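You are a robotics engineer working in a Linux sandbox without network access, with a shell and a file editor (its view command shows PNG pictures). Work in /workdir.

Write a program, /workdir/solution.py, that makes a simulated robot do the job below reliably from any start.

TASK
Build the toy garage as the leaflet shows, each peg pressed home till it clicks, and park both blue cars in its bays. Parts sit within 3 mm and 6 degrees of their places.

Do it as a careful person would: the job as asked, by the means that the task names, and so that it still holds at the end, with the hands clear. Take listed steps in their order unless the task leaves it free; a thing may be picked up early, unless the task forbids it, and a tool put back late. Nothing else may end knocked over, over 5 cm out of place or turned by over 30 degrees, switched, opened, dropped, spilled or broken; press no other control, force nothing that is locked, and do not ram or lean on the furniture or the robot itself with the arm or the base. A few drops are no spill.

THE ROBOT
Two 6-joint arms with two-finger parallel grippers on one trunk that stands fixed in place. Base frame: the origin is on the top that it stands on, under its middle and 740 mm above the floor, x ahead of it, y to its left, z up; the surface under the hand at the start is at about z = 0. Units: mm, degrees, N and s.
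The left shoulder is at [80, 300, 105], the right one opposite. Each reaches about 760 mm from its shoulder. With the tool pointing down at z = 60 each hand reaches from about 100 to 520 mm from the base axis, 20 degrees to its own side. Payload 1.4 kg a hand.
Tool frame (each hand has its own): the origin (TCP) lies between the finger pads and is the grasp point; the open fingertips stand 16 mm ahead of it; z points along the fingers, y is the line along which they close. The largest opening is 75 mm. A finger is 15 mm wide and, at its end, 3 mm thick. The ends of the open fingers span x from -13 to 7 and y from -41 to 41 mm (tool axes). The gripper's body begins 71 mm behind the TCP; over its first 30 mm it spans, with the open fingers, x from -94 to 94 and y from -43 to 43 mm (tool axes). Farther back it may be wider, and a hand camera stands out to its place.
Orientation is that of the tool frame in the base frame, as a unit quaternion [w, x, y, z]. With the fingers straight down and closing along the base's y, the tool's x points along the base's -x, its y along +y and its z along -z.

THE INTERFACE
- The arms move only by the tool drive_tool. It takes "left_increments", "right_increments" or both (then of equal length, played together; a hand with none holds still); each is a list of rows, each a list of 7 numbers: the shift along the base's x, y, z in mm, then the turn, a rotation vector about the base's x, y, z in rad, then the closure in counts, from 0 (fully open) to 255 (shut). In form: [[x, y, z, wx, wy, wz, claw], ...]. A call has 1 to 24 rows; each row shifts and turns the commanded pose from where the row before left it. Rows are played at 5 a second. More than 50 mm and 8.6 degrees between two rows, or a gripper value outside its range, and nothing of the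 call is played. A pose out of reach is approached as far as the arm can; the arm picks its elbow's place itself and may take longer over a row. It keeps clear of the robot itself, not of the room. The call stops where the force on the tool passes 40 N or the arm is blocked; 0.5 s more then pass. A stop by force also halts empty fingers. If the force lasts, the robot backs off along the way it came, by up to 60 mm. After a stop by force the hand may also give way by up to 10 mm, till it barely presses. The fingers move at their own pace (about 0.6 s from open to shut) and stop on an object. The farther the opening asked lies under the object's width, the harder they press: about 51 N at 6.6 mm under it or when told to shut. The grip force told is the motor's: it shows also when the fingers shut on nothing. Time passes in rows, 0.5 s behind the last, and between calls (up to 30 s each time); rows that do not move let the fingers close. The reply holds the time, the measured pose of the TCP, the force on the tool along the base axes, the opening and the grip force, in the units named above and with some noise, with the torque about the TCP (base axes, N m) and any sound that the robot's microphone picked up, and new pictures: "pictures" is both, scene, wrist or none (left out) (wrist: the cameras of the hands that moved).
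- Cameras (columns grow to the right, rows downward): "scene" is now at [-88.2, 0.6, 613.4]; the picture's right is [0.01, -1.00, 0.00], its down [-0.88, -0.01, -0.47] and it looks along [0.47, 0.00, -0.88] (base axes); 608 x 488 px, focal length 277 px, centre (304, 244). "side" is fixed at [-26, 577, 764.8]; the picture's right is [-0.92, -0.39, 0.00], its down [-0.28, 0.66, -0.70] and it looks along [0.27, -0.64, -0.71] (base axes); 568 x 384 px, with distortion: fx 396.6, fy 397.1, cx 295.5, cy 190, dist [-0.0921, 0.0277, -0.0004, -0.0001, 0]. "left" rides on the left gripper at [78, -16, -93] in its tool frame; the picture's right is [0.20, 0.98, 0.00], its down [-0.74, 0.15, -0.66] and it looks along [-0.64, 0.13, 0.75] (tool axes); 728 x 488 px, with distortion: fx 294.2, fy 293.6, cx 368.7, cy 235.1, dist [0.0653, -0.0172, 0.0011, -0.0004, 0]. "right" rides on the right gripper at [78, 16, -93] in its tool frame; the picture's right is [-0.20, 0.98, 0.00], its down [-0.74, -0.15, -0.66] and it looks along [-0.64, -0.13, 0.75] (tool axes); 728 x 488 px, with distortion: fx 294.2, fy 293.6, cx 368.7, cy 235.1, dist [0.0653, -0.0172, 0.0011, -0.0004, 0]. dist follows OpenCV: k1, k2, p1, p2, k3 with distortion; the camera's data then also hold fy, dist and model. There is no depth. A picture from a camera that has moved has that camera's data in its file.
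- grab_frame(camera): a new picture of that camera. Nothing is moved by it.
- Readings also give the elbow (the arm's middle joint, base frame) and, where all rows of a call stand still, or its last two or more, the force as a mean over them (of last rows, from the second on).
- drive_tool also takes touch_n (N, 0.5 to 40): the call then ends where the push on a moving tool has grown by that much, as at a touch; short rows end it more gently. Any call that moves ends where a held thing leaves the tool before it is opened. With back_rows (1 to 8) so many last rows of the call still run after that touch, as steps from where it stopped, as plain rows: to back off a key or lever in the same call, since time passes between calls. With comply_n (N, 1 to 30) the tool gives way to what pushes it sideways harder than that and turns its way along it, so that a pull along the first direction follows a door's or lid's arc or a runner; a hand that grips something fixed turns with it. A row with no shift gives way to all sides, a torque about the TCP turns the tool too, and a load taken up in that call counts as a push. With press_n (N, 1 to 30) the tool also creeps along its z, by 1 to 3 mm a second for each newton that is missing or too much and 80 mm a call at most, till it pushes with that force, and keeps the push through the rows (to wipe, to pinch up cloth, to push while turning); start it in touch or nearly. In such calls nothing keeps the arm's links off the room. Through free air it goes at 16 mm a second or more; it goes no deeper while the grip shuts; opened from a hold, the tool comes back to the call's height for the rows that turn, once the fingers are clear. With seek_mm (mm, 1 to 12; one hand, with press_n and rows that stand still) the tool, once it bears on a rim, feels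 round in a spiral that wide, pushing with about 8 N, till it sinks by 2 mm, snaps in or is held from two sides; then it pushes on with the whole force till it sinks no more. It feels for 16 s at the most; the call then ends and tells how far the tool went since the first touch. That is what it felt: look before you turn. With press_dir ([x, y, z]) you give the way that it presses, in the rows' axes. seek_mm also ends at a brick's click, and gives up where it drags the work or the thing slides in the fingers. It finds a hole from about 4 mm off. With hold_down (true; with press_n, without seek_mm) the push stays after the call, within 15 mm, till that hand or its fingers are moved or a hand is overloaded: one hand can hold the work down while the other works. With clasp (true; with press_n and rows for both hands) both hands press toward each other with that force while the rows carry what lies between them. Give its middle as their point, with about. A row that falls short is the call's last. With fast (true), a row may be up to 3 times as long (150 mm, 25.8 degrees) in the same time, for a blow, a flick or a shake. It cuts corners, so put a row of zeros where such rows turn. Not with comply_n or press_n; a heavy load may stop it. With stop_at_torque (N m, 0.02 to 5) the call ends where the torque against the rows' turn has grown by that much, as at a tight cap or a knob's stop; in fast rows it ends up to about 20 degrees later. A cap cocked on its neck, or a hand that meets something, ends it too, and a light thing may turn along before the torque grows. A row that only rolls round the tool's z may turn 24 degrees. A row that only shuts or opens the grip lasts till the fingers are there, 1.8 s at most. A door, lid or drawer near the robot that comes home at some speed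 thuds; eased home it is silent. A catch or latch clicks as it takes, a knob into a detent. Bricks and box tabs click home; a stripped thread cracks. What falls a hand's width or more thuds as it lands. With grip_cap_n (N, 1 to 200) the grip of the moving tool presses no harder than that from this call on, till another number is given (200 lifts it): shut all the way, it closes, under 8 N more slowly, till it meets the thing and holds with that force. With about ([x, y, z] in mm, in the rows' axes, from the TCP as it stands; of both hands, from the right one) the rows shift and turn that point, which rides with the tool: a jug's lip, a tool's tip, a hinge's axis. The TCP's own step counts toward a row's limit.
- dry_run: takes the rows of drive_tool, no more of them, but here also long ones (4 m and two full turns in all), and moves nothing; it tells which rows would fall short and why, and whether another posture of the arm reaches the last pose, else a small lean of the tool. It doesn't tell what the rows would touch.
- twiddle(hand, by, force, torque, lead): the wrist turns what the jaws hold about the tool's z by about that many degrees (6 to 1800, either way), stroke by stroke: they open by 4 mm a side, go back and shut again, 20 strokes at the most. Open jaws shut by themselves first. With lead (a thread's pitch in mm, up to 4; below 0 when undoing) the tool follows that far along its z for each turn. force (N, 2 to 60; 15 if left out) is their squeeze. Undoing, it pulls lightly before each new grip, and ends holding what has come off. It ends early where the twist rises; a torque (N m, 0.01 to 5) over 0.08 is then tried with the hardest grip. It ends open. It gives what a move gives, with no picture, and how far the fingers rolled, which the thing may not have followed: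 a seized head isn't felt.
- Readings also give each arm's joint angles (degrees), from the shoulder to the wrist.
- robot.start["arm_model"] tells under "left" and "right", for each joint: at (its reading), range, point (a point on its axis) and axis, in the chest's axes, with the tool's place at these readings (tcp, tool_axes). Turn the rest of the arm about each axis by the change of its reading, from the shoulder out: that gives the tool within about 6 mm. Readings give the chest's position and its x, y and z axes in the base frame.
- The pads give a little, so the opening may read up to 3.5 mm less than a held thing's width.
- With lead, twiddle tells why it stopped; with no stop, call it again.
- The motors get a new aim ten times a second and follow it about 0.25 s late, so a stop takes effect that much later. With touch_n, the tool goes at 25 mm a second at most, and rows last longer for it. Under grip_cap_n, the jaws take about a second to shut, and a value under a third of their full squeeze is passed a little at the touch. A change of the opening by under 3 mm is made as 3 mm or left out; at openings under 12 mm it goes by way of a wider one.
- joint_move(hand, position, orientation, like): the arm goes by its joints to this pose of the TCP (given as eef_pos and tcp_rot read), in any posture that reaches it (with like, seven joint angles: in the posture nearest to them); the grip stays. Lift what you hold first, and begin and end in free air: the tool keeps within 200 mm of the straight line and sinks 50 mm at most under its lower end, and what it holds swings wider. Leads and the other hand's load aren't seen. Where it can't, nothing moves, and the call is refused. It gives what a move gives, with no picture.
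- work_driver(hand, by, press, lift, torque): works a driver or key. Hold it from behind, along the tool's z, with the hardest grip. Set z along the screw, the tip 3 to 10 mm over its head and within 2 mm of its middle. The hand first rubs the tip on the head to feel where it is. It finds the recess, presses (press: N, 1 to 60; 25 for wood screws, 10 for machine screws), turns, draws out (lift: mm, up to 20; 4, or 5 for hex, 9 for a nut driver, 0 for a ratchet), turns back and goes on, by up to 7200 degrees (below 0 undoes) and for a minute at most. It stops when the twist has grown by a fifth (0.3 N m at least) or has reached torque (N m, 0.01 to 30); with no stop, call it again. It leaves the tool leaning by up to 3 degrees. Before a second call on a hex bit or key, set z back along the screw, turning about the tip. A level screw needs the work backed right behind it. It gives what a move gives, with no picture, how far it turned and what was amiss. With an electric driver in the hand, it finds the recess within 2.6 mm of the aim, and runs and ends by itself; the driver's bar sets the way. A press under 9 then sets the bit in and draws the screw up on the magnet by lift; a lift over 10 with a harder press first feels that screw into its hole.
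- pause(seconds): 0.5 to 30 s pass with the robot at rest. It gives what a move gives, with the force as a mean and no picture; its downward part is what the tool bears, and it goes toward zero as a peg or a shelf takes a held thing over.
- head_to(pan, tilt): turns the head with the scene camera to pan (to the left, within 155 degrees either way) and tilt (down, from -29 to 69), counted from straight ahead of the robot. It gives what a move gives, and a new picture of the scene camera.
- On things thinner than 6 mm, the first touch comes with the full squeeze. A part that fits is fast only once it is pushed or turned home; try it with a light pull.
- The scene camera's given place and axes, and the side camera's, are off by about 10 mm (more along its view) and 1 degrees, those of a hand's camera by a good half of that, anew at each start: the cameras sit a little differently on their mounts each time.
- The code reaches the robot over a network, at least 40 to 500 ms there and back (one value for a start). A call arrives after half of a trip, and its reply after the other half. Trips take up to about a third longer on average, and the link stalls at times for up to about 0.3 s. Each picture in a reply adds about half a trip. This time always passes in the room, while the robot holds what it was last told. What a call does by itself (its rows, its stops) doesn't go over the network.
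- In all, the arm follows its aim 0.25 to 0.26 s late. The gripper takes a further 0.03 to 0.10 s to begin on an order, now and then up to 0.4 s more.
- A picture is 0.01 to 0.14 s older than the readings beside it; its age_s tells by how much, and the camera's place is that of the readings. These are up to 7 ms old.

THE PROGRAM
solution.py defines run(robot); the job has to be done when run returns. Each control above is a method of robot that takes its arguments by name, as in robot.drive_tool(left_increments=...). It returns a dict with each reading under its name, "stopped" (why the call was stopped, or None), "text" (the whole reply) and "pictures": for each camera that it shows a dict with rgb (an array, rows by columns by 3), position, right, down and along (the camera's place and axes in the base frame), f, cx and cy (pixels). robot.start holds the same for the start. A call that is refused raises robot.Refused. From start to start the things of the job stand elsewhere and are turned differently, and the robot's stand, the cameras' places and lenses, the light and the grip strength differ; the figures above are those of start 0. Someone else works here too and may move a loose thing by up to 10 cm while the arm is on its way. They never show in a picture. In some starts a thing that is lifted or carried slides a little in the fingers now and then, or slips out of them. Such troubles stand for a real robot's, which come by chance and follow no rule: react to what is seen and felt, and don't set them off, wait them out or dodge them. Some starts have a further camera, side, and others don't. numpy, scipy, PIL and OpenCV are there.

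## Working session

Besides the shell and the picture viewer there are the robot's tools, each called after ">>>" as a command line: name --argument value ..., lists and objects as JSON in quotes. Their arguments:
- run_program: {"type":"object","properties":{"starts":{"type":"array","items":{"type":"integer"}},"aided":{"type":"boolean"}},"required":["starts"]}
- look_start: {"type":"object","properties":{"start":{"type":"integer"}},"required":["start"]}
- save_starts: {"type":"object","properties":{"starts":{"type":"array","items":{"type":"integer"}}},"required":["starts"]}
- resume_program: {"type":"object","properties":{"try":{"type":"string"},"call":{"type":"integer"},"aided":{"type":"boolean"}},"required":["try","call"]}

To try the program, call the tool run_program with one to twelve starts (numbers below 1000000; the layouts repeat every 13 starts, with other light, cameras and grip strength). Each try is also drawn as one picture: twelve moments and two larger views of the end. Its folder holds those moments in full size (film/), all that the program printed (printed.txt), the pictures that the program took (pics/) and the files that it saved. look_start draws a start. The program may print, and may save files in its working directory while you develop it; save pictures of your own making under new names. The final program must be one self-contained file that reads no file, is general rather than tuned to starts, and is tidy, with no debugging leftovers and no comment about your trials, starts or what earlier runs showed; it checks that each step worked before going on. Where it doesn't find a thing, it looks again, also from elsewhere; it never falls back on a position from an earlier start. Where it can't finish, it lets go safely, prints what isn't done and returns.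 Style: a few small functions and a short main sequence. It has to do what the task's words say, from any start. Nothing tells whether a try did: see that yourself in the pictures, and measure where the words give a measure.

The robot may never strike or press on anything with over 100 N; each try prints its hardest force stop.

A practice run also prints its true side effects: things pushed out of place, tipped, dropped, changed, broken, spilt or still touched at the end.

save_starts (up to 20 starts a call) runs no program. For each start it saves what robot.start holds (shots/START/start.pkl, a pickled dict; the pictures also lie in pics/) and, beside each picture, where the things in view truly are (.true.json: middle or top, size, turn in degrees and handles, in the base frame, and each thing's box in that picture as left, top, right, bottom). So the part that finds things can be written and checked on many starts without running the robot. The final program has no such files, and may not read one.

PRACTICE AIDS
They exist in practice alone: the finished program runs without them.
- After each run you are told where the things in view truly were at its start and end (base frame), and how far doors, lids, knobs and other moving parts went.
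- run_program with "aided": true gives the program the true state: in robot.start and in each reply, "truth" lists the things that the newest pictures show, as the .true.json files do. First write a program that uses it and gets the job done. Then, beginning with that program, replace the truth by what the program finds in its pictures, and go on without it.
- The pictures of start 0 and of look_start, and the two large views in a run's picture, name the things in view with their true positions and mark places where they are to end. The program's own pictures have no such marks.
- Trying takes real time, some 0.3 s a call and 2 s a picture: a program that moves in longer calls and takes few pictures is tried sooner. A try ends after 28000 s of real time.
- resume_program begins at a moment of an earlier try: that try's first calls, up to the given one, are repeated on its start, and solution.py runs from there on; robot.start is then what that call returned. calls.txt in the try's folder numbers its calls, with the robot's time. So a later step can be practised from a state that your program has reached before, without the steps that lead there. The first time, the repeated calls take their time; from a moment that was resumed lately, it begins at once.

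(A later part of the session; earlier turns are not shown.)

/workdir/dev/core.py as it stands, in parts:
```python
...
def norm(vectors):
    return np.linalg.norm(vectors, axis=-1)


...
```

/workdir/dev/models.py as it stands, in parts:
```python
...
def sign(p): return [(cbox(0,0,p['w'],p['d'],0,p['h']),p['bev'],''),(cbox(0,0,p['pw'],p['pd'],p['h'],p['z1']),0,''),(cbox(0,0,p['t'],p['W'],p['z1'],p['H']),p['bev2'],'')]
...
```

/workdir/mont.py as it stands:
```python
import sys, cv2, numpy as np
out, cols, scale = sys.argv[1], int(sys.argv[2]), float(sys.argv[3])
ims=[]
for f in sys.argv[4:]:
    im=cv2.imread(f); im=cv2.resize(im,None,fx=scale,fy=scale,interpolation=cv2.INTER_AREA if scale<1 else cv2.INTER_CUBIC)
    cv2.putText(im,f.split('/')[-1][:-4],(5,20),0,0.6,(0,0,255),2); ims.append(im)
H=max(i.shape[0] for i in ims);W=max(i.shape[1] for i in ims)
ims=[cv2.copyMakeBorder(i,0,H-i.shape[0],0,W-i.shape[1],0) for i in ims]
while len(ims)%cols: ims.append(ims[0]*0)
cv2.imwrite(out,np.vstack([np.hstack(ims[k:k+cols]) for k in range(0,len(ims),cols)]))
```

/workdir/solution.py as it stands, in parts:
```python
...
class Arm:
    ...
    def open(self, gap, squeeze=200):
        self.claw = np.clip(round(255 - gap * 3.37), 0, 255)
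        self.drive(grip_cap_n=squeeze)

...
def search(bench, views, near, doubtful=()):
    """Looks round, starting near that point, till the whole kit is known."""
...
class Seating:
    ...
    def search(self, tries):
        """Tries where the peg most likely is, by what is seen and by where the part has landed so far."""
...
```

View /workdir/runs/044_start140/film.png

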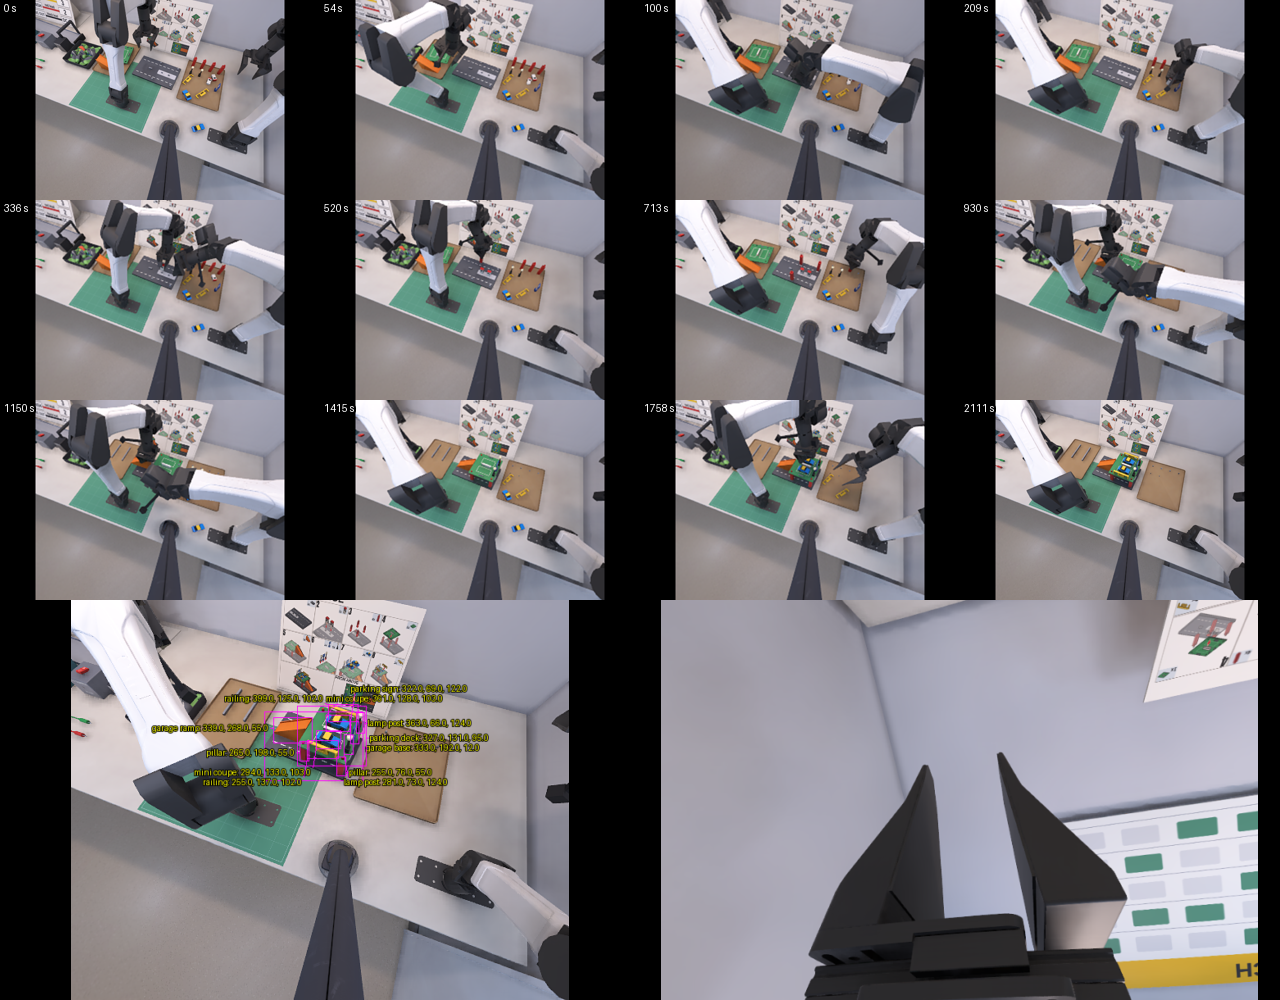

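```bash
cd /workdir && cat > dev/m44.py <<'EOF'
import numpy as np
# order: base, deck, car, car, pump, pump, pillar x4, ramp, lamp, lamp, sign, rail, rail  (x y z turn)
D={140:"333 192 12 85;327 131 95 85;361 128 103 86;294 133 103 84;330 155 37 86;326 107 37 86;401 187 55 175;265 198 55 -95;255 76 55 175;391 65 55 -5;339 268 55 85;363 66 124 -95;281 73 124 175;322 69 122 -95;255 137 102 -95;399 125 102 85",
141:"265 -187 12 82;256 -248 95 83;223 -244 103 84;289 -253 103 83;253 -271 37 83;260 -224 37 -98;197 -178 55 -98;332 -196 55 83;316 -317 55 173;181 -299 55 82;275 -111 55 82;207 -304 124 -7;289 -315 124 -97;248 -309 122 -96;327 -257 102 -97;185 -239 102 83",
142:"307 -193 12 -149;359 -163 95 -149;342 -132 103 -150;377 -190 103 -149;339 -174 37 -149;380 -149 37 -149;342 -251 55 -149;447 -189 55 121;377 -72 55 -149;272 -135 55 31;242 -233 55 -148;434 -166 124 -60;391 -96 124 31;413 -131 122 31;396 -224 102 31;322 -101 102 31",
143:"252 -3 12 46;210 -46 95 46;233 -69 103 45;185 -23 103 44;193 -63 37 -134;226 -29 37 -135;204 45 55 -45;215 -137 55 -44;118 -42 55 136;301 -50 55 -134;306 52 55 46;137 -62 124 -44;196 -119 124 136;166 -91 122 45;158 4 102 45;261 -97 102 -134",
144:"320 209 12 -162;378 227 95 -162;368 258 103 -162;388 194 103 -163;401 235 37 18;355 220 37 18;458 182 55 -162;415 311 55 -162;342 144 55 -72;299 273 55 19;248 184 55 -161;450 207 124 -72;424 285 124 -72;437 246 122 -162;400 159 102 -162;356 296 102 18",
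145:"392 191 12 -98;401 252 95 -98;434 247 103 -99;368 258 103 -100;404 275 37 -99;397 228 37 81;477 302 55 82;459 181 55 -8;342 322 55 81;325 201 55 -98;381 115 55 -98;450 307 124 -8;369 319 124 -9;410 313 122 81;472 241 102 81;329 262 102 82",
146:"321 213 12 -16;263 230 95 -16;253 198 103 -15;272 263 103 -17;286 223 37 164;240 237 37 164;341 278 55 -16;302 148 55 -16;224 313 55 74;185 182 55 -106;395 191 55 -17;214 287 124 -17;192 208 124 -106;203 247 122 -16;283 299 102 -16;243 161 102 -16",
147:"301 201 12 -89;301 262 95 -89;335 263 103 -90;267 264 103 -90;300 286 37 90;301 238 37 -89;369 201 55 -180;368 323 55 -180;233 200 55 -90;232 322 55 -89;302 124 55 -89;342 325 124 0;260 324 124 1;301 324 122 90;373 263 102 90;229 262 102 -90",
148:"310 198 12 -176;370 202 95 -176;372 169 103 -175;367 236 103 -176;347 201 37 5;394 204 37 5;436 139 55 -176;426 275 55 -86;315 130 55 -176;305 266 55 4;233 192 55 -176;435 166 124 -176;429 248 124 -86;432 207 122 -176;365 274 102 5;375 131 102 3",
149:"295 264 12 -95;300 325 95 -95;267 329 103 -96;333 322 103 -95;298 301 37 -95;302 349 37 85;373 380 55 85;363 258 55 85;238 391 55 86;228 270 55 85;289 188 55 -95;346 383 124 -96;265 390 124 -95;305 387 122 85;228 331 102 -95;372 318 102 -95"}
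S={'deck':([(-61,0,95)],360),'car':([(-61,y,103) for y in(-34,34)],360),'pump':([(-85,0,37),(-37,0,37)],180),'pillar':([(x,y,55) for x in(-122,0) for y in(-68,68)],90),'ramp':([(76.1,0,55)],360),'lamp':([(-123,y,124) for y in(-41,41)],90),'sign':([(-123,0,122)],180),'rail':([(-61,y,102) for y in(-73,73)],180)}
N='deck car car pump pump pillar pillar pillar pillar ramp lamp lamp sign rail rail'.split()
def report(D):
  for s,t in D.items():
    r=np.array([p.split() for p in t.split(';')],float); a=np.radians(r[0,3]); R=np.array([[np.cos(a),np.sin(a)],[-np.sin(a),np.cos(a)]]); out=[];used=set()
    for n,p in zip(N,r[1:]):
        l=np.r_[R@(p[:2]-r[0,:2]),p[2]]; seats,sym=S[n]; d=np.linalg.norm(np.array(seats)-l,axis=1); used.add((n,d.argmin()))
        out.append((d.min(),abs((p[3]-r[0,3]+sym/2)%sym-sym/2),n))
    print(s,'seats',len(used),'worst mm %.1f %s'%max(out)[::2],'worst deg %.0f'%max(o[1] for o in out),'cars',[round(o[0],1) for o in out if o[2]=='car'])
if __name__=='__main__': report(D)
EOF
python dev/m44.py; for s in 140 143 144 146 147 149; do echo "-- $s"; grep -n -i "thud\|left the tool\|leant\|stopped" runs/044_start$s/calls.txt | cut -c1-220 | head -5; done; head -5 runs/044_start143/calls.txt | cut -c1-250
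```

```text
140 seats 15 worst mm 1.4 rail worst deg 1 cars [np.float64(0.6), np.float64(1.2)]
141 seats 15 worst mm 1.9 rail worst deg 2 cars [np.float64(1.3), np.float64(1.5)]
142 seats 15 worst mm 2.0 rail worst deg 1 cars [np.float64(0.5), np.float64(0.8)]
143 seats 15 worst mm 1.8 car worst deg 2 cars [np.float64(1.8), np.float64(0.3)]
144 seats 15 worst mm 2.2 car worst deg 1 cars [np.float64(2.2), np.float64(1.6)]
145 seats 15 worst mm 2.2 car worst deg 2 cars [np.float64(0.4), np.float64(2.2)]
146 seats 15 worst mm 1.8 pillar worst deg 1 cars [np.float64(0.9), np.float64(0.6)]
147 seats 15 worst mm 2.8 car worst deg 1 cars [np.float64(1.1), np.float64(2.8)]
148 seats 15 worst mm 1.8 rail worst deg 1 cars [np.float64(1.4), np.float64(1.5)]
149 seats 15 worst mm 1.4 car worst deg 1 cars [np.float64(1.4), np.float64(1.2)]
-- 140
-- 143
-- 144
-- 146
-- 147
-- 149
1 0.1 s grab_frame
2 0.5 s dry_run
3 4.3 s drive_tool
4 4.4 s dry_run
5 8.4 s drive_tool
```

```bash
cd /workdir && cat > dev/m44b.py <<'EOF'
from m44 import *
A=[]
for s,t in D.items():
    r=np.array([p.split() for p in t.split(';')],float)
    # rigid fit of the deck frame from the parts pegged on it (deck, lamps, sign, rails)
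    P=r[[1,11,12,13,14,15],:2]; a=np.radians(r[1,3]); R=np.array([[np.cos(a),np.sin(a)],[-np.sin(a),np.cos(a)]])
    L=(P-r[1,:2])@R.T; M=np.array([(0,0),(-62,41*np.sign(L[1,1])),(-62,41*np.sign(L[2,1])),(-62,0),(0,73*np.sign(L[4,1])),(0,73*np.sign(L[5,1]))])
    zp=(P-P.mean(0))@[1,1j]; zm=(M-M.mean(0))@[1,1j]; w=(zp*zm.conj()).sum(); w/=abs(w)
    c=((r[2:4,:2]-P.mean(0))@[1,1j])/w+M.mean(0)@[1,1j]
    o=np.c_[c.real,abs(c.imag)-34]; A+=list(o); print(s,o.round(1).tolist())
A=np.array(A); print(A.mean(0),A.std(0),np.hypot(*A.T).max())
EOF
cd dev && python m44b.py; cat cars.py | head -40; grep -n "CAR" ../src/b_parts.py
```

```text
140 [[-0.2, 0.1], [-0.8, -0.9]]
141 [[-0.3, -0.8], [-0.8, -0.6]]
142 [[-1.1, 1.3], [-1.2, -1.5]]
143 [[0.1, -1.5], [-0.6, -0.1]]
144 [[0.1, -1.6], [0.6, 0.6]]
145 [[-0.2, -0.3], [-1.5, -0.8]]
146 [[-0.5, -0.4], [-0.2, 0.2]]
147 [[-0.5, -0.2], [-1.9, 0.2]]
148 [[0.5, -0.5], [0.7, -0.3]]
149 [[-1.3, -0.8], [-0.1, -0.8]]
[-0.46827329 -0.43892864] [0.67658406 0.69669735] 1.955160494723194
# true offsets of the cars at each 'parked' verdict
from drv import *
for d in sorted(glob.glob(f'/workdir/runs/{sys.argv[1]}_start*')):
    log=pickle.load(open(d+'/log.pkl','rb')); n=0; out=[]
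    for l in open(d+'/out.txt'):
        m=re.match(r' +\[(\d+)\] look',l)
        if m: n=int(m[1])
        if l.startswith('  parked'):
            v=[float(x) for x in re.findall(r'-?\d+\.\d*',l)]; T=log[n][2]['truth']; dk=[t for t in T if t['name']=='parking deck']
            if not dk: continue
            D=shift(*dk[0]['centre'])@turn(Z,dk[0]['yaw']); c=[(apply(inv(D),np.array(t['centre'])),(t['yaw']-dk[0]['yaw']+180)%360-180) for t in T if t['name']=='mini coupe']
            out.append(f"   {n} fit {v[0]:.2f} seen {v[1]:.1f},{v[2]:.1f},{v[3]:.1f} {v[6]:.1f}d | true "+' '.join(f'({p[0]:.1f},{p[1]:.1f} {a:.0f}d)' for p,a in c if norm(p[:2])<60)+(' ASKEW' if np.hypot(v[1],v[2])>2.2 or norm(np.array(v[4:]))>4.5 else ''))
    print(d[-7:]); print('\n'.join(out))
171:CAR = Shape('car', [(prism([(-33, 4), (33, 4), (33, 17), (-13.8, 17.4), (-33, 14)], 29.3), BLUE, 2),
```

```bash
cd /workdir && python - <<'EOF'
import ast,re,collections
s=open('solution.py').read(); t=ast.parse(s)
names=collections.Counter(re.findall(r'[A-Za-z_]\w*',s))
for n in ast.walk(t):
    if isinstance(n,(ast.FunctionDef,ast.ClassDef)) and names[n.name]<2 and not n.name.startswith('__'): print('unused',n.name)
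for n in t.body:
    if isinstance(n,ast.Assign):
        for x in ast.walk(n.targets[0]):
            if isinstance(x,ast.Name) and names[x.id]<2: print('unused const',x.id)
attrs=collections.Counter(); loads=collections.Counter()
for n in ast.walk(t):
    if isinstance(n,ast.Attribute): (attrs if isinstance(n.ctx,ast.Store) else loads)[n.attr]+=1
print('stored only',[a for a in attrs if not loads[a]])
print('longest line',max(map(len,s.splitlines())), 'over 125:',sum(len(l)>125 for l in s.splitlines()))
for i,l in enumerate(s.splitlines(),1):
    if re.search(r'\b(open\(.[/\w]+\.|truth|pickle|aided|trial[s ]|debug|TODO|earlier run|start \d)',l): print(i,l[:140])
EOF
grep -n "print(" solution.py; ls runs/044_start143/pics | wc -l; ls runs/044_start143/pics | head -8; ls runs/044_start143/film; cat dev/b15.py | head -30
```

```text
stored only []
longest line 125 over 125: 0
548             self.open(self.gap + 4)
978     trial = copy.copy(part)
1757     arm.open(arm.leeway)
2088             arm.open(arm.leeway)
1849:        print(stop)
2143:            print(mishap)
2162:            print(mishap)
2179:                print(mishap)
2188:        print('The garage is built and both cars are parked.')
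2191:        print(f'Giving up: {trouble}. Not in place: {undone}')
250
000_left.json
000_left.png
000_right.json
000_right.png
000_scene.json
000_scene.png
000_side.json
000_side.png
00_0s.png
01_34s.png
02_74s.png
03_162s.png
04_235s.png
05_324s.png
06_452s.png
07_626s.png
08_820s.png
09_1014s.png
10_1185s.png
11_1350s.png
from una import *
ims=[]
for n,c,p in pictures('042_start136'):
    if n<770: continue
    v=View(p); P=apply(inv(v.pose),np.array([350,20,25.]))
    u=v.pixel(P)
    if P[2]>0 and 0<u[0]<728 and 0<u[1]<488:
        h=int(np.clip(294*90/P[2],30,120)); im=cv2.getRectSubPix(p['rgb'],(2*h,2*h),(float(u[0]),float(u[1]))); im=cv2.resize(im,(300,300),interpolation=cv2.INTER_CUBIC)
        cv2.putText(im,f'{n}{c[0]}',(4,20),0,0.7,(255,0,0),2); ims.append(im)
while len(ims)%6: ims.append(ims[0]*0)
cv2.imwrite('/workdir/tmp/m.png',np.vstack([np.hstack(ims[k:k+6]) for k in range(0,len(ims),6)])[:,:,::-1])
```

```bash
cd /workdir && for s in 143 144; do echo "-- $s"; cat runs/044_start$s/printed.txt; sed -n 1,3p runs/044_start$s/calls.txt; awk '{print $4}' runs/044_start$s/calls.txt | sort | uniq -c; awk 'NF>4' runs/044_start$s/calls.txt | head -5; done
```

```text
-- 143
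the right arm was stopped: stopped in row 5 (right hand): the held thing left the tool; the commanded pose is now the measured one
The garage is built and both cars are parked.
1 0.1 s grab_frame
2 0.5 s dry_run
3 4.3 s drive_tool
    571 drive_tool
    522 dry_run
      1 grab_frame
-- 144
the right arm was stopped: stopped in row 1 (right hand): the held thing left the tool; the commanded pose is now the measured one
a base is not where it was
The garage is built and both cars are parked.
1 0.1 s grab_frame
2 0.4 s dry_run
3 3.9 s drive_tool
    727 drive_tool
    685 dry_run
      1 grab_frame
```

```bash
cd /workdir && cat dev/una.py | head -40; for s in 143 144; do echo "-- $s"; ls runs/044_start$s/pics/*.png | sed 's#.*/##; s/.png//; s/_left/l/; s/_right/r/' | sort -n | tr '\n' ' '; echo; done
```

```text
# rebuilds the survey of an unaided run from its pictures
from drv import *
import json
REF=pickle.load(open('/workdir/runs/043_start136/log.pkl','rb'))
def cam(p):
    M=shift(*p['position']); R=np.c_[p['right'],p['down'],p['along']]; U,_,V=np.linalg.svd(R); M[:3,:3]=U@V; return M
def mounts():
    b=Bench(Fake(REF[0][2])); out={}
    for n,a,r in REF[1:]:
        for arm in b.arms:
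            if n=='drive_tool' and arm.name in r['pictures']:
                arm.take(r); out.setdefault(arm.name,[]).append(inv(chain(arm.foot,arm.q)[-1])@cam(r['pictures'][arm.name]))
    return {k:v[0]@twist(np.mean([six(inv(v[0])@m) for m in v],0)) for k,v in out.items()}
MOUNT=mounts()
def pictures(d):
    fs=sorted((f for f in glob.glob(f'/workdir/runs/{d}/pics/*.png') if not os.path.basename(f).startswith('000_')),key=lambda f:int(os.path.basename(f).split('_')[0]))
    for f in fs:
        p=json.load(open(f[:-4]+'.json')); p['rgb']=np.ascontiguousarray(cv2.imread(f)[:,:,::-1]); n,c=os.path.basename(f)[:-4].split('_'); yield int(n),c,p
def wrist_view(bench,n,c,p):
    arm=bench.arms[c=='right']; o=bench.other(arm); arm.q=arm.lagging=unchain(arm.foot,cam(p)@inv(MOUNT[c])); o.lagging=o.parked; arm.gap=o.gap=75
    v=bench.view(arm,p); v.n=n; return v
def begin(d,last):
    pics=pictures(d); bench=Bench(Fake(REF[0][2])); far=[]; rest=[]
    for n,c,p in pics:
        if c in('scene','side'): far.append(View(p))
        else: rest.append((n,c,p)); break
    core.distant_views=lambda r:far
    bench.base=find_base(bench); bench.parts,bench.middle=[bench.base],bench.base.centre[1]; bench.fence(440)
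    for n,c,p in pics:
        rest.append((n,c,p))
        if n>=last: break
    return bench,[wrist_view(bench,*r) for r in rest],pics
-- 143
000_scene 000_side 000l 000r 001_scene 008l 015l 020l 025l 029l 034l 040l 044l 052r 059r 064r 069r 076r 081r 086r 090r 100r 104r 124r 129r 133r 160r 164r 184r 188r 197l 201l 223l 227l 231l 264r 268r 283r 287r 291r 317r 321r 340r 344r 348r 370r 374r 397r 401r 405r 430r 434r 452r 467r 473r 480r 486r 490r 505r 509r 515l 519l 542l 550r 557r 559l 563r 565l 593l 597l 615l 623r 628r 632r 649r 662l 666l 684l 690l 694l 709l 713l 733r 737r 752r 758r 762r 786r 790r 804r 810r 814r 835r 839r 853r 857r 861r 888r 892r 908r 914r 918r 933r 941r 945r 965r 971r 976r 994r 1000r 1004r 1020r 1024r 1028r 1054r 1058r 1073r 1077r 1083l 1087l 1111l 1115l 1119l 1145r 1149r 
-- 144
000_scene 000_side 000l 000r 001_scene 010l 017l 022l 027l 034l 039l 046l 051l 055l 060l 067r 074r 081r 086r 090r 095r 102r 107r 114r 119r 139r 143r 158r 163r 169l 174l 201l 210r 214r 216l 220r 223l 250r 254r 267r 271r 277l 282l 301l 307l 311l 337l 342l 356l 361l 369r 375r 382r 386r 394r 401r 403l 407r 409l 439l 443l 462l 468l 472l 499l 503l 525l 532l 538r 542r 563r 567r 575l 579l 604l 610l 614l 624l 644r 648r 663r 667r 673l 677l 702l 708l 714r 718r 739r 743r 749l 753l 773l 780l 784l 809l 813l 830l 836r 840r 844r 857r 870l 874l 886l 890l 894l 902l 906l 931l 935l 949l 953l 959r 963r 984r 988r 994l 998l 1020l 1025l 1029l 1054l 1058l 1078l 1083l 1087l 1112l 1116l 1132l 1136l 1141l 1166l 1170l 1188l 1192l 1196l 1211l 1219l 1223l 1241l 1249l 1253l 1270l 1278r 1282r 1300r 1306r 1313l 1317l 1339l 1343l 1347l 1375r 1379r 1394r 1398r 1406l 1410l 1436l 1442l 1446l 1467l 1471l 
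```

```bash
cd /workdir && P=runs/044_start143/pics; Q=runs/044_start144/pics; python mont.py tmp/m.png 5 0.42 $P/430_right.png $P/434_right.png $P/452_right.png $P/467_right.png $P/473_right.png $P/480_right.png $P/486_right.png $P/490_right.png $P/505_right.png $P/509_right.png $Q/250_right.png $Q/254_right.png $Q/267_right.png $Q/271_right.png $Q/337_left.png $Q/361_left.png $Q/369_right.png $Q/375_right.png $Q/394_right.png $Q/403_left.png && echo done
```

```text
done
```

View /workdir/tmp/m.png

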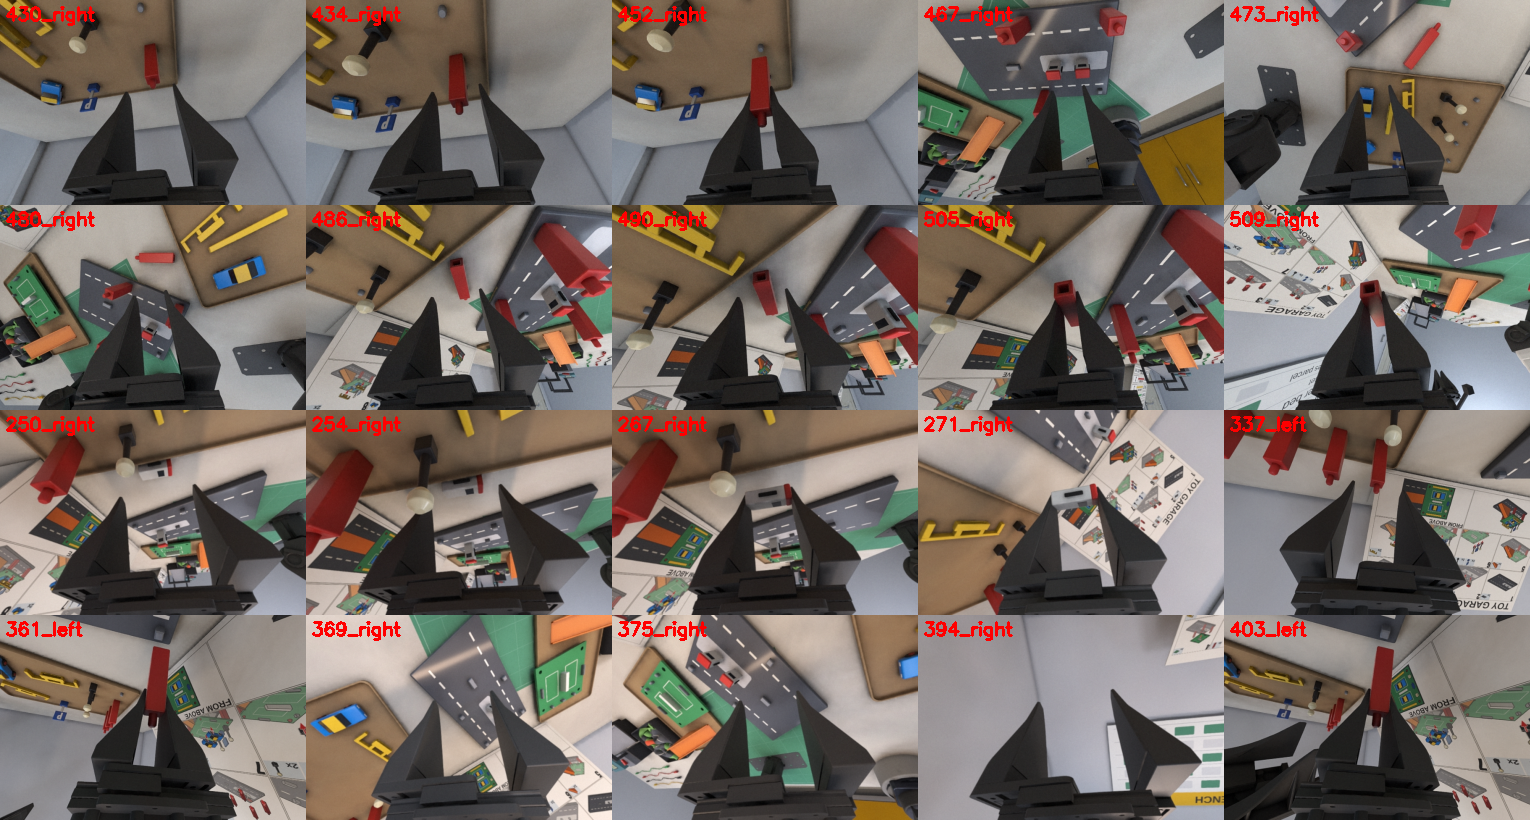

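```bash
cd /workdir; cmp solution.py tmp/final_044.py
```

```text
(no output)
```

>>> run_program --starts '[150,151,152,153,154,155,156,157,158,159]' --aided false

```text
start 150: the program ran to its end; ended at 1926 s after 1539 calls; force stops 0; side effects: none; picture: runs/045_start150/film.png
truly, at the start (base frame, mm): garage base middle [241.0, 129.0, 12.0], turned -177.0 degrees; parking deck middle [383.0, 416.0, 25.0], turned -83.0 degrees; mini coupe middle [240.0, -100.0, 17.0], turned -90.0 degrees; mini coupe middle [174.0, -176.0, 13.0], turned -86.0 degrees; fuel pump middle [380.0, -167.0, 12.0], turned 173.0 degrees; fuel pump middle [372.0, -245.0, 12.0], turned 180.0 degrees; pillar middle [465.0, -68.0, 45.0], turned -90.0 degrees; pillar middle [465.0, -126.0, 45.0], turned -90.0 degrees; pillar middle [465.0, -184.0, 45.0], turned -90.0 degrees; pillar middle [465.0, -242.0, 45.0], turned -90.0 degrees; garage ramp middle [239.0, 396.0, 45.0], turned -83.0 degrees; lamp post middle [400.0, -68.0, 38.0], turned -90.0 degrees; lamp post middle [400.0, -126.0, 38.0], turned -90.0 degrees; parking sign middle [330.0, -242.0, 36.0], turned -90.0 degrees; railing middle [348.0, -209.0, 9.0], turned -2.0 degrees; railing middle [294.0, -120.0, 16.0], turned -90.0 degrees
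truly, at the end (base frame, mm): garage base middle [241.0, 129.0, 12.0], turned -177.0 degrees; parking deck middle [302.0, 131.0, 95.0], turned -178.0 degrees; mini coupe middle [303.0, 97.0, 103.0], turned -178.0 degrees; mini coupe middle [302.0, 166.0, 103.0], turned -178.0 degrees; fuel pump middle [278.0, 130.0, 37.0], turned -178.0 degrees; fuel pump middle [326.0, 132.0, 37.0], turned -177.0 degrees; pillar middle [360.0, 202.0, 55.0], turned -88.0 degrees; pillar middle [244.0, 61.0, 55.0], turned -88.0 degrees; pillar middle [366.0, 66.0, 55.0], turned -88.0 degrees; pillar middle [238.0, 197.0, 55.0], turned -87.0 degrees; garage ramp middle [165.0, 125.0, 55.0], turned -177.0 degrees; lamp post middle [366.0, 93.0, 124.0], turned -177.0 degrees; lamp post middle [363.0, 175.0, 124.0], turned -178.0 degrees; parking sign middle [364.0, 134.0, 122.0], turned -178.0 degrees; railing middle [299.0, 203.0, 102.0], turned -177.0 degrees; railing middle [306.0, 59.0, 102.0], turned 3.0 degrees
a car is not where it was
a car is not where it was
a car is not where it was
a car cannot be seated as it is held
The garage is built and both cars are parked.

start 151: the program ran to its end; ended at 3033 s after 1845 calls; force stops 0; side effects: none; picture: runs/045_start151/film.png
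truly, at the start (base frame, mm): garage base middle [297.0, 231.0, 12.0], turned 161.0 degrees; parking deck middle [400.0, 490.0, 25.0], turned -90.0 degrees; mini coupe middle [240.0, -50.0, 17.0], turned -90.0 degrees; mini coupe middle [240.0, -155.0, 17.0], turned -90.0 degrees; fuel pump middle [334.0, -131.0, 12.0], turned 97.0 degrees; fuel pump middle [424.0, 52.0, 8.0], turned -132.0 degrees; pillar middle [465.0, -18.0, 45.0], turned -90.0 degrees; pillar middle [465.0, -76.0, 45.0], turned -90.0 degrees; pillar middle [465.0, -134.0, 45.0], turned -90.0 degrees; pillar middle [465.0, -192.0, 45.0], turned -90.0 degrees; garage ramp middle [260.0, 473.0, 28.0], turned 74.0 degrees; lamp post middle [400.0, -18.0, 38.0], turned -90.0 degrees; lamp post middle [400.0, -76.0, 38.0], turned -90.0 degrees; parking sign middle [330.0, -192.0, 36.0], turned -90.0 degrees; railing middle [199.0, 54.0, 5.0], turned -1.0 degrees; railing middle [142.0, -156.0, 5.0], turned 138.0 degrees
truly, at the end (base frame, mm): garage base middle [295.0, 231.0, 12.0], turned 160.0 degrees; parking deck middle [352.0, 211.0, 95.0], turned 160.0 degrees; mini coupe middle [365.0, 244.0, 103.0], turned 159.0 degrees; mini coupe middle [343.0, 180.0, 103.0], turned 159.0 degrees; fuel pump middle [375.0, 202.0, 37.0], turned -19.0 degrees; fuel pump middle [330.0, 218.0, 37.0], turned 160.0 degrees; pillar middle [433.0, 254.0, 55.0], turned -19.0 degrees; pillar middle [388.0, 126.0, 55.0], turned 160.0 degrees; pillar middle [318.0, 295.0, 55.0], turned 70.0 degrees; pillar middle [273.0, 167.0, 55.0], turned -109.0 degrees; garage ramp middle [223.0, 257.0, 55.0], turned 160.0 degrees; lamp post middle [425.0, 229.0, 124.0], turned -20.0 degrees; lamp post middle [397.0,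 152.0, 124.0], turned -109.0 degrees; parking sign middle [411.0, 191.0, 122.0], turned -19.0 degrees; railing middle [377.0, 279.0, 102.0], turned 160.0 degrees; railing middle [328.0, 144.0, 102.0], turned -19.0 degrees
a pump is not where it was
the right hand has met something
a base is not where it was
a ramp cannot be seated as it is held
a ramp cannot be seated as it is held
a railing is not where it was
the right arm was stopped: stopped in row 12 (right hand): the held thing left the tool; the commanded pose is now the measured one
The garage is built and both cars are parked.

start 152: the program ran to its end; ended at 1443 s after 1096 calls; force stops 0; side effects: none; picture: runs/045_start152/film.png
truly, at the start (base frame, mm): garage base middle [220.0, -85.0, 12.0], turned -166.0 degrees; parking deck middle [372.0, 169.0, 25.0], turned -93.0 degrees; mini coupe middle [234.0, -312.0, 17.0], turned -151.0 degrees; mini coupe middle [240.0, -455.0, 17.0], turned -90.0 degrees; fuel pump middle [400.0, -434.0, 27.0], turned -90.0 degrees; fuel pump middle [383.0, -481.0, 12.0], turned 35.0 degrees; pillar middle [465.0, -318.0, 45.0], turned -90.0 degrees; pillar middle [465.0, -376.0, 45.0], turned -90.0 degrees; pillar middle [465.0, -434.0, 45.0], turned -90.0 degrees; pillar middle [465.0, -492.0, 45.0], turned -90.0 degrees; garage ramp middle [227.0, 176.0, 45.0], turned -93.0 degrees; lamp post middle [400.0, -318.0, 38.0], turned -90.0 degrees; lamp post middle [400.0, -376.0, 38.0], turned -90.0 degrees; parking sign middle [330.0, -492.0, 36.0], turned -90.0 degrees; railing middle [320.0, -429.0, 9.0], turned -123.0 degrees; railing middle [126.0, -441.0, 5.0], turned 49.0 degrees
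truly, at the end (base frame, mm): garage base middle [218.0, -82.0, 12.0], turned -165.0 degrees; parking deck middle [276.0, -66.0, 95.0], turned -165.0 degrees; mini coupe middle [284.0, -98.0, 103.0], turned -165.0 degrees; mini coupe middle [269.0, -33.0, 103.0], turned -165.0 degrees; fuel pump middle [300.0, -60.0, 37.0], turned 15.0 degrees; fuel pump middle [254.0, -72.0, 37.0], turned -165.0 degrees; pillar middle [318.0, 15.0, 55.0], turned -76.0 degrees; pillar middle [200.0, -16.0, 55.0], turned -165.0 degrees; pillar middle [353.0, -116.0, 55.0], turned -165.0 degrees; pillar middle [235.0, -147.0, 55.0], turned 105.0 degrees; garage ramp middle [144.0, -101.0, 55.0], turned -165.0 degrees; lamp post middle [346.0, -89.0, 124.0], turned -75.0 degrees; lamp post middle [325.0, -10.0, 124.0], turned 105.0 degrees; parking sign middle [336.0, -50.0, 122.0], turned 15.0 degrees; railing middle [258.0, 4.0, 102.0], turned 15.0 degrees; railing middle [294.0, -135.0, 102.0], turned 14.0 degrees
The garage is built and both cars are parked.

start 153: the program ran to its end; ended at 1603 s after 1304 calls; force stops 0; side effects: none; picture: runs/045_start153/film.png
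truly, at the start (base frame, mm): garage base middle [333.0, 193.0, 12.0], turned 86.0 degrees; parking deck middle [380.0, 491.0, 25.0], turned -172.0 degrees; mini coupe middle [233.0, -36.0, 17.0], turned -136.0 degrees; mini coupe middle [68.0, -142.0, 13.0], turned 126.0 degrees; fuel pump middle [376.0, -143.0, 12.0], turned 85.0 degrees; fuel pump middle [414.0, -168.0, 12.0], turned -63.0 degrees; pillar middle [465.0, -18.0, 45.0], turned -90.0 degrees; pillar middle [465.0, -76.0, 45.0], turned -90.0 degrees; pillar middle [465.0, -134.0, 45.0], turned -90.0 degrees; pillar middle [465.0, -192.0, 45.0], turned -90.0 degrees; garage ramp middle [255.0, 489.0, 45.0], turned -90.0 degrees; lamp post middle [400.0, -18.0, 38.0], turned -90.0 degrees; lamp post middle [400.0, -76.0, 38.0], turned -90.0 degrees; parking sign middle [330.0, -192.0, 36.0], turned -90.0 degrees; railing middle [346.0, -15.0, 9.0], turned 157.0 degrees; railing middle [278.0, -121.0, 9.0], turned 143.0 degrees
truly, at the end (base frame, mm): garage base middle [333.0, 194.0, 12.0], turned 86.0 degrees; parking deck middle [329.0, 134.0, 95.0], turned 85.0 degrees; mini coupe middle [364.0, 131.0, 103.0], turned 84.0 degrees; mini coupe middle [296.0, 137.0, 103.0], turned 86.0 degrees; fuel pump middle [331.0, 157.0, 37.0], turned 86.0 degrees; fuel pump middle [327.0, 109.0, 37.0], turned 86.0 degrees; pillar middle [401.0, 189.0, 55.0], turned 176.0 degrees; pillar middle [266.0, 199.0, 55.0], turned 176.0 degrees; pillar middle [256.0, 78.0, 55.0], turned 175.0 degrees; pillar middle [392.0, 67.0, 55.0], turned -5.0 degrees; garage ramp middle [339.0, 270.0, 55.0], turned 86.0 degrees; lamp post middle [364.0, 68.0, 124.0], turned -4.0 degrees; lamp post middle [283.0, 75.0, 124.0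], turned -95.0 degrees; parking sign middle [323.0, 72.0, 122.0], turned -95.0 degrees; railing middle [257.0, 140.0, 102.0], turned -95.0 degrees; railing middle [400.0, 128.0, 102.0], turned 85.0 degrees
a pump is not where it was
a railing is not where it was
The garage is built and both cars are parked.

start 154: the program ran to its end; ended at 2311 s after 1687 calls; force stops 0; side effects: none; picture: runs/045_start154/film.png
truly, at the start (base frame, mm): garage base middle [265.0, -189.0, 12.0], turned 82.0 degrees; parking deck middle [400.0, 90.0, 25.0], turned -90.0 degrees; mini coupe middle [240.0, -450.0, 17.0], turned -90.0 degrees; mini coupe middle [46.0, -577.0, 13.0], turned -137.0 degrees; fuel pump middle [260.0, -362.0, 8.0], turned 91.0 degrees; fuel pump middle [362.0, -535.0, 12.0], turned 145.0 degrees; pillar middle [465.0, -418.0, 45.0], turned -90.0 degrees; pillar middle [465.0, -476.0, 45.0], turned -90.0 degrees; pillar middle [465.0, -534.0, 45.0], turned -90.0 degrees; pillar middle [465.0, -592.0, 45.0], turned -90.0 degrees; garage ramp middle [243.0, 96.0, 28.0], turned -89.0 degrees; lamp post middle [400.0, -418.0, 38.0], turned -90.0 degrees; lamp post middle [400.0, -476.0, 38.0], turned -90.0 degrees; parking sign middle [330.0, -592.0, 36.0], turned -90.0 degrees; railing middle [360.0, -440.0, 9.0], turned 100.0 degrees; railing middle [127.0, -459.0, 5.0], turned -47.0 degrees
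truly, at the end (base frame, mm): garage base middle [263.0, -188.0, 12.0], turned 82.0 degrees; parking deck middle [255.0, -249.0, 95.0], turned 82.0 degrees; mini coupe middle [221.0, -244.0, 103.0], turned 81.0 degrees; mini coupe middle [288.0, -253.0, 103.0], turned 82.0 degrees; fuel pump middle [251.0, -272.0, 37.0], turned 82.0 degrees; fuel pump middle [258.0, -225.0, 37.0], turned -98.0 degrees; pillar middle [178.0, -299.0, 55.0], turned -8.0 degrees; pillar middle [330.0, -198.0, 55.0], turned -8.0 degrees; pillar middle [312.0, -319.0, 55.0], turned 171.0 degrees; pillar middle [196.0, -178.0, 55.0], turned -99.0 degrees; garage ramp middle [274.0, -112.0, 55.0], turned 82.0 degrees; lamp post middle [286.0, -317.0, 124.0], turned 172.0 degrees; lamp post middle [205.0, -305.0, 124.0], turned -99.0 degrees; parking sign middle [246.0, -311.0, 122.0], turned -98.0 degrees; railing middle [184.0, -239.0, 102.0], turned -98.0 degrees; railing middle [326.0, -260.0, 102.0], turned -98.0 degrees
the right arm was stopped: stopped in row 18 (right hand): the held thing left the tool; the commanded pose is now the measured one
the right arm was stopped: stopped in row 6 (right hand): the held thing left the tool; the commanded pose is now the measured one
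The garage is built and both cars are parked.

start 155: the program ran to its end; ended at 1569 s after 1236 calls; force stops 0; side effects: none; picture: runs/045_start155/film.png
truly, at the start (base frame, mm): garage base middle [308.0, -191.0, 12.0], turned -149.0 degrees; parking deck middle [400.0, 90.0, 25.0], turned -90.0 degrees; mini coupe middle [240.0, -450.0, 17.0], turned -90.0 degrees; mini coupe middle [70.0, -558.0, 13.0], turned 90.0 degrees; fuel pump middle [414.0, -522.0, 12.0], turned 8.0 degrees; fuel pump middle [351.0, -556.0, 12.0], turned 98.0 degrees; pillar middle [465.0, -418.0, 45.0], turned -90.0 degrees; pillar middle [465.0, -476.0, 45.0], turned -90.0 degrees; pillar middle [465.0, -534.0, 45.0], turned -90.0 degrees; pillar middle [465.0, -592.0, 45.0], turned -90.0 degrees; garage ramp middle [255.0, 89.0, 45.0], turned -90.0 degrees; lamp post middle [400.0, -418.0, 38.0], turned -90.0 degrees; lamp post middle [400.0, -476.0, 38.0], turned -90.0 degrees; parking sign middle [330.0, -592.0, 36.0], turned -90.0 degrees; railing middle [342.0, -470.0, 16.0], turned -90.0 degrees; railing middle [227.0, -518.0, 9.0], turned -70.0 degrees
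truly, at the end (base frame, mm): garage base middle [307.0, -192.0, 12.0], turned -149.0 degrees; parking deck middle [359.0, -160.0, 95.0], turned -149.0 degrees; mini coupe middle [341.0, -132.0, 103.0], turned -149.0 degrees; mini coupe middle [377.0, -190.0, 103.0], turned -148.0 degrees; fuel pump middle [339.0, -173.0, 37.0], turned -149.0 degrees; fuel pump middle [380.0, -148.0, 37.0], turned -149.0 degrees; pillar middle [342.0, -250.0, 55.0], turned 31.0 degrees; pillar middle [447.0, -187.0, 55.0], turned 121.0 degrees; pillar middle [376.0, -71.0, 55.0], turned -148.0 degrees; pillar middle [272.0, -134.0, 55.0], turned 31.0 degrees; garage ramp middle [242.0, -232.0, 55.0], turned -149.0 degrees; lamp post middle [390.0, -93.0, 124.0], turned -59.0 degrees; lamp post middle [433.0, -163.0, 124.0], turned -59.0 degrees; parking sign middle [412.0, -128.0, 122.0], turned 31.0 degrees; railing middle [396.0, -222.0, 102.0], turned 32.0 degrees; railing middle [321.0, -99.0, 102.0], turned 31.0 degrees
a car stands askew
The garage is built and both cars are parked.

start 156: the program ran to its end; ended at 1498 s after 1049 calls; force stops 0; side effects: none; picture: runs/045_start156/film.png
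truly, at the start (base frame, mm): garage base middle [253.0, -2.0, 12.0], turned 46.0 degrees; parking deck middle [399.0, 291.0, 25.0], turned -90.0 degrees; mini coupe middle [240.0, -250.0, 17.0], turned -90.0 degrees; mini coupe middle [242.0, -386.0, 17.0], turned -132.0 degrees; fuel pump middle [361.0, -336.0, 12.0], turned -78.0 degrees; fuel pump middle [400.0, -392.0, 27.0], turned -90.0 degrees; pillar middle [465.0, -218.0, 45.0], turned -90.0 degrees; pillar middle [465.0, -276.0, 45.0], turned -90.0 degrees; pillar middle [465.0, -334.0, 45.0], turned -90.0 degrees; pillar middle [465.0, -392.0, 45.0], turned -90.0 degrees; garage ramp middle [254.0, 289.0, 45.0], turned -90.0 degrees; lamp post middle [400.0, -218.0, 38.0], turned -90.0 degrees; lamp post middle [400.0, -276.0, 38.0], turned -90.0 degrees; parking sign middle [330.0, -392.0, 36.0], turned -90.0 degrees; railing middle [328.0, -234.0, 9.0], turned 103.0 degrees; railing middle [294.0, -270.0, 16.0], turned -90.0 degrees
truly, at the end (base frame, mm): garage base middle [253.0, -3.0, 12.0], turned 46.0 degrees; parking deck middle [210.0, -47.0, 95.0], turned 46.0 degrees; mini coupe middle [186.0, -22.0, 103.0], turned 46.0 degrees; mini coupe middle [234.0, -70.0, 103.0], turned 45.0 degrees; fuel pump middle [193.0, -64.0, 37.0], turned 46.0 degrees; fuel pump middle [227.0, -30.0, 37.0], turned -135.0 degrees; pillar middle [216.0, -138.0, 55.0], turned 136.0 degrees; pillar middle [119.0, -42.0, 55.0], turned -44.0 degrees; pillar middle [301.0, -51.0, 55.0], turned -134.0 degrees; pillar middle [204.0, 45.0, 55.0], turned 136.0 degrees; garage ramp middle [306.0, 51.0, 55.0], turned 46.0 degrees; lamp post middle [137.0, -63.0, 124.0], turned 135.0 degrees; lamp post middle [196.0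, -120.0, 124.0], turned 45.0 degrees; parking sign middle [167.0, -91.0, 122.0], turned 45.0 degrees; railing middle [158.0, 3.0, 102.0], turned 46.0 degrees; railing middle [261.0, -97.0, 102.0], turned -134.0 degrees
The garage is built and both cars are parked.

start 157: the program ran to its end; ended at 1698 s after 1472 calls; force stops 0; side effects: none; picture: runs/045_start157/film.png
truly, at the start (base frame, mm): garage base middle [321.0, 208.0, 12.0], turned -162.0 degrees; parking deck middle [386.0, 450.0, 25.0], turned -177.0 degrees; mini coupe middle [240.0, -50.0, 17.0], turned -90.0 degrees; mini coupe middle [142.0, -171.0, 13.0], turned 89.0 degrees; fuel pump middle [389.0, -128.0, 12.0], turned 115.0 degrees; fuel pump middle [380.0, 33.0, 11.0], turned -90.0 degrees; pillar middle [465.0, -18.0, 45.0], turned -90.0 degrees; pillar middle [465.0, -76.0, 45.0], turned -90.0 degrees; pillar middle [465.0, -134.0, 45.0], turned -90.0 degrees; pillar middle [465.0, -192.0, 45.0], turned -90.0 degrees; garage ramp middle [255.0, 489.0, 45.0], turned -90.0 degrees; lamp post middle [400.0, -18.0, 38.0], turned -90.0 degrees; lamp post middle [400.0, -76.0, 38.0], turned -90.0 degrees; parking sign middle [330.0, -192.0, 36.0], turned -90.0 degrees; railing middle [325.0, -41.0, 9.0], turned 12.0 degrees; railing middle [251.0, -164.0, 9.0], turned 155.0 degrees
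truly, at the end (base frame, mm): garage base middle [320.0, 209.0, 12.0], turned -162.0 degrees; parking deck middle [378.0, 228.0, 95.0], turned -161.0 degrees; mini coupe middle [366.0, 260.0, 103.0], turned -161.0 degrees; mini coupe middle [389.0, 195.0, 103.0], turned -161.0 degrees; fuel pump middle [401.0, 236.0, 37.0], turned 18.0 degrees; fuel pump middle [355.0, 221.0, 37.0], turned 19.0 degrees; pillar middle [457.0, 183.0, 55.0], turned -162.0 degrees; pillar middle [414.0, 312.0, 55.0], turned -162.0 degrees; pillar middle [341.0, 144.0, 55.0], turned -162.0 degrees; pillar middle [298.0, 274.0, 55.0], turned -72.0 degrees; garage ramp middle [247.0, 185.0, 55.0], turned -162.0 degrees; lamp post middle [449.0, 210.0, 124.0], turned -71.0 degrees; lamp post middle [423.0, 287.0, 124.0], turned -71.0 degrees; parking sign middle [436.0, 248.0, 122.0], turned -161.0 degrees; railing middle [354.0, 296.0, 102.0], turned -161.0 degrees; railing middle [401.0, 160.0, 102.0], turned -161.0 degrees
a pump is not where it was
a car stands askew
The garage is built and both cars are parked.

start 158: the program ran to its end; ended at 1681 s after 1324 calls; force stops 0; side effects: none; picture: runs/045_start158/film.png
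truly, at the start (base frame, mm): garage base middle [393.0, 190.0, 12.0], turned -98.0 degrees; parking deck middle [400.0, 490.0, 25.0], turned -90.0 degrees; mini coupe middle [240.0, -50.0, 17.0], turned -90.0 degrees; mini coupe middle [263.0, -195.0, 17.0], turned -32.0 degrees; fuel pump middle [385.0, -121.0, 12.0], turned -178.0 degrees; fuel pump middle [412.0, -214.0, 13.0], turned 94.0 degrees; pillar middle [465.0, -18.0, 45.0], turned -90.0 degrees; pillar middle [465.0, -76.0, 45.0], turned -90.0 degrees; pillar middle [465.0, -134.0, 45.0], turned -90.0 degrees; pillar middle [465.0, -192.0, 45.0], turned -90.0 degrees; garage ramp middle [252.0, 516.0, 28.0], turned -77.0 degrees; lamp post middle [400.0, -18.0, 38.0], turned -90.0 degrees; lamp post middle [400.0, -76.0, 38.0], turned -90.0 degrees; parking sign middle [330.0, -192.0, 36.0], turned -90.0 degrees; railing middle [202.0, 40.0, 5.0], turned -1.0 degrees; railing middle [220.0, -126.0, 9.0], turned 100.0 degrees
truly, at the end (base frame, mm): garage base middle [392.0, 191.0, 12.0], turned -98.0 degrees; parking deck middle [400.0, 251.0, 95.0], turned -98.0 degrees; mini coupe middle [433.0, 248.0, 103.0], turned -98.0 degrees; mini coupe middle [368.0, 256.0, 103.0], turned -98.0 degrees; fuel pump middle [404.0, 275.0, 37.0], turned 82.0 degrees; fuel pump middle [397.0, 228.0, 37.0], turned 82.0 degrees; pillar middle [476.0, 302.0, 55.0], turned 81.0 degrees; pillar middle [459.0, 181.0, 55.0], turned 82.0 degrees; pillar middle [342.0, 321.0, 55.0], turned 81.0 degrees; pillar middle [324.0, 201.0, 55.0], turned 172.0 degrees; garage ramp middle [381.0, 115.0, 55.0], turned -98.0 degrees; lamp post middle [449.0, 307.0, 124.0], turned -8.0 degrees; lamp post middle [368.0, 318.0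, 124.0], turned -8.0 degrees; parking sign middle [408.0, 313.0, 122.0], turned 82.0 degrees; railing middle [329.0, 261.0, 102.0], turned -97.0 degrees; railing middle [471.0, 242.0, 102.0], turned 83.0 degrees
the left hand has met something
The garage is built and both cars are parked.

start 159: the program ran to its end; ended at 927 s after 735 calls; force stops 1, the hardest at 44 N; side effects: none; picture: runs/045_start159/film.png
truly, at the start (base frame, mm): garage base middle [322.0, 212.0, 12.0], turned -16.0 degrees; parking deck middle [378.0, 489.0, 25.0], turned -90.0 degrees; mini coupe middle [221.0, -19.0, 17.0], turned -102.0 degrees; mini coupe middle [240.0, -155.0, 17.0], turned -90.0 degrees; fuel pump middle [391.0, -142.0, 12.0], turned -166.0 degrees; fuel pump middle [400.0, -192.0, 27.0], turned -90.0 degrees; pillar middle [465.0, -18.0, 45.0], turned -90.0 degrees; pillar middle [465.0, -76.0, 45.0], turned -90.0 degrees; pillar middle [465.0, -134.0, 45.0], turned -90.0 degrees; pillar middle [465.0, -192.0, 45.0], turned -90.0 degrees; garage ramp middle [233.0, 489.0, 45.0], turned -90.0 degrees; lamp post middle [400.0, -18.0, 38.0], turned -90.0 degrees; lamp post middle [400.0, -76.0, 38.0], turned -90.0 degrees; parking sign middle [330.0, -192.0, 36.0], turned -90.0 degrees; railing middle [330.0, -12.0, 9.0], turned 162.0 degrees; railing middle [295.0, -129.0, 9.0], turned 93.0 degrees
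truly, at the end (base frame, mm): garage base middle [321.0, 212.0, 12.0], turned -16.0 degrees; parking deck middle [378.0, 489.0, 25.0], turned -90.0 degrees; mini coupe middle [221.0, -19.0, 17.0], turned -102.0 degrees; mini coupe middle [240.0, -155.0, 17.0], turned -90.0 degrees; fuel pump middle [286.0, 223.0, 37.0], turned 164.0 degrees; fuel pump middle [240.0, 236.0, 37.0], turned 163.0 degrees; pillar middle [340.0, 277.0, 55.0], turned -16.0 degrees; pillar middle [302.0, 147.0, 55.0], turned -16.0 degrees; pillar middle [223.0, 312.0, 55.0], turned 75.0 degrees; pillar middle [364.0, -5.0, 22.0], turned 73.0 degrees; garage ramp middle [233.0, 489.0, 45.0], turned -90.0 degrees; lamp post middle [407.0, 19.0, 16.0], turned -101.0 degrees; lamp post middle [414.0, -38.0, 11.0], turned -111.0 degrees; parking sign middle [330.0, -192.0, 36.0], turned -90.0 degrees; railing middle [330.0, -13.0, 9.0], turned 162.0 degrees; railing middle [295.0, -129.0, 9.0], turned 93.0 degrees
the right arm was stopped: stopped in row 16 (right hand): the force on the tool passed its limit at 44 N (the readings are from after the stop) (hand on the other arm); the commanded pose is now the measured one
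the right arm was stopped: stopped in row 21 (right hand): the arm was blocked (hand on the other arm); the commanded pose is now the measured one
a pillar is not where it was
the left arm cannot go that way
the left arm cannot go that way
the left arm cannot go that way
the left arm cannot go that way
the left arm cannot go that way
the left arm cannot go that way
Giving up: the left arm cannot go that way. Not in place: pillar, deck, ramp, sign, lamp, lamp, car, car, railing, railing
the left arm cannot go that way
the left arm cannot go that way
the left arm cannot go that way
```

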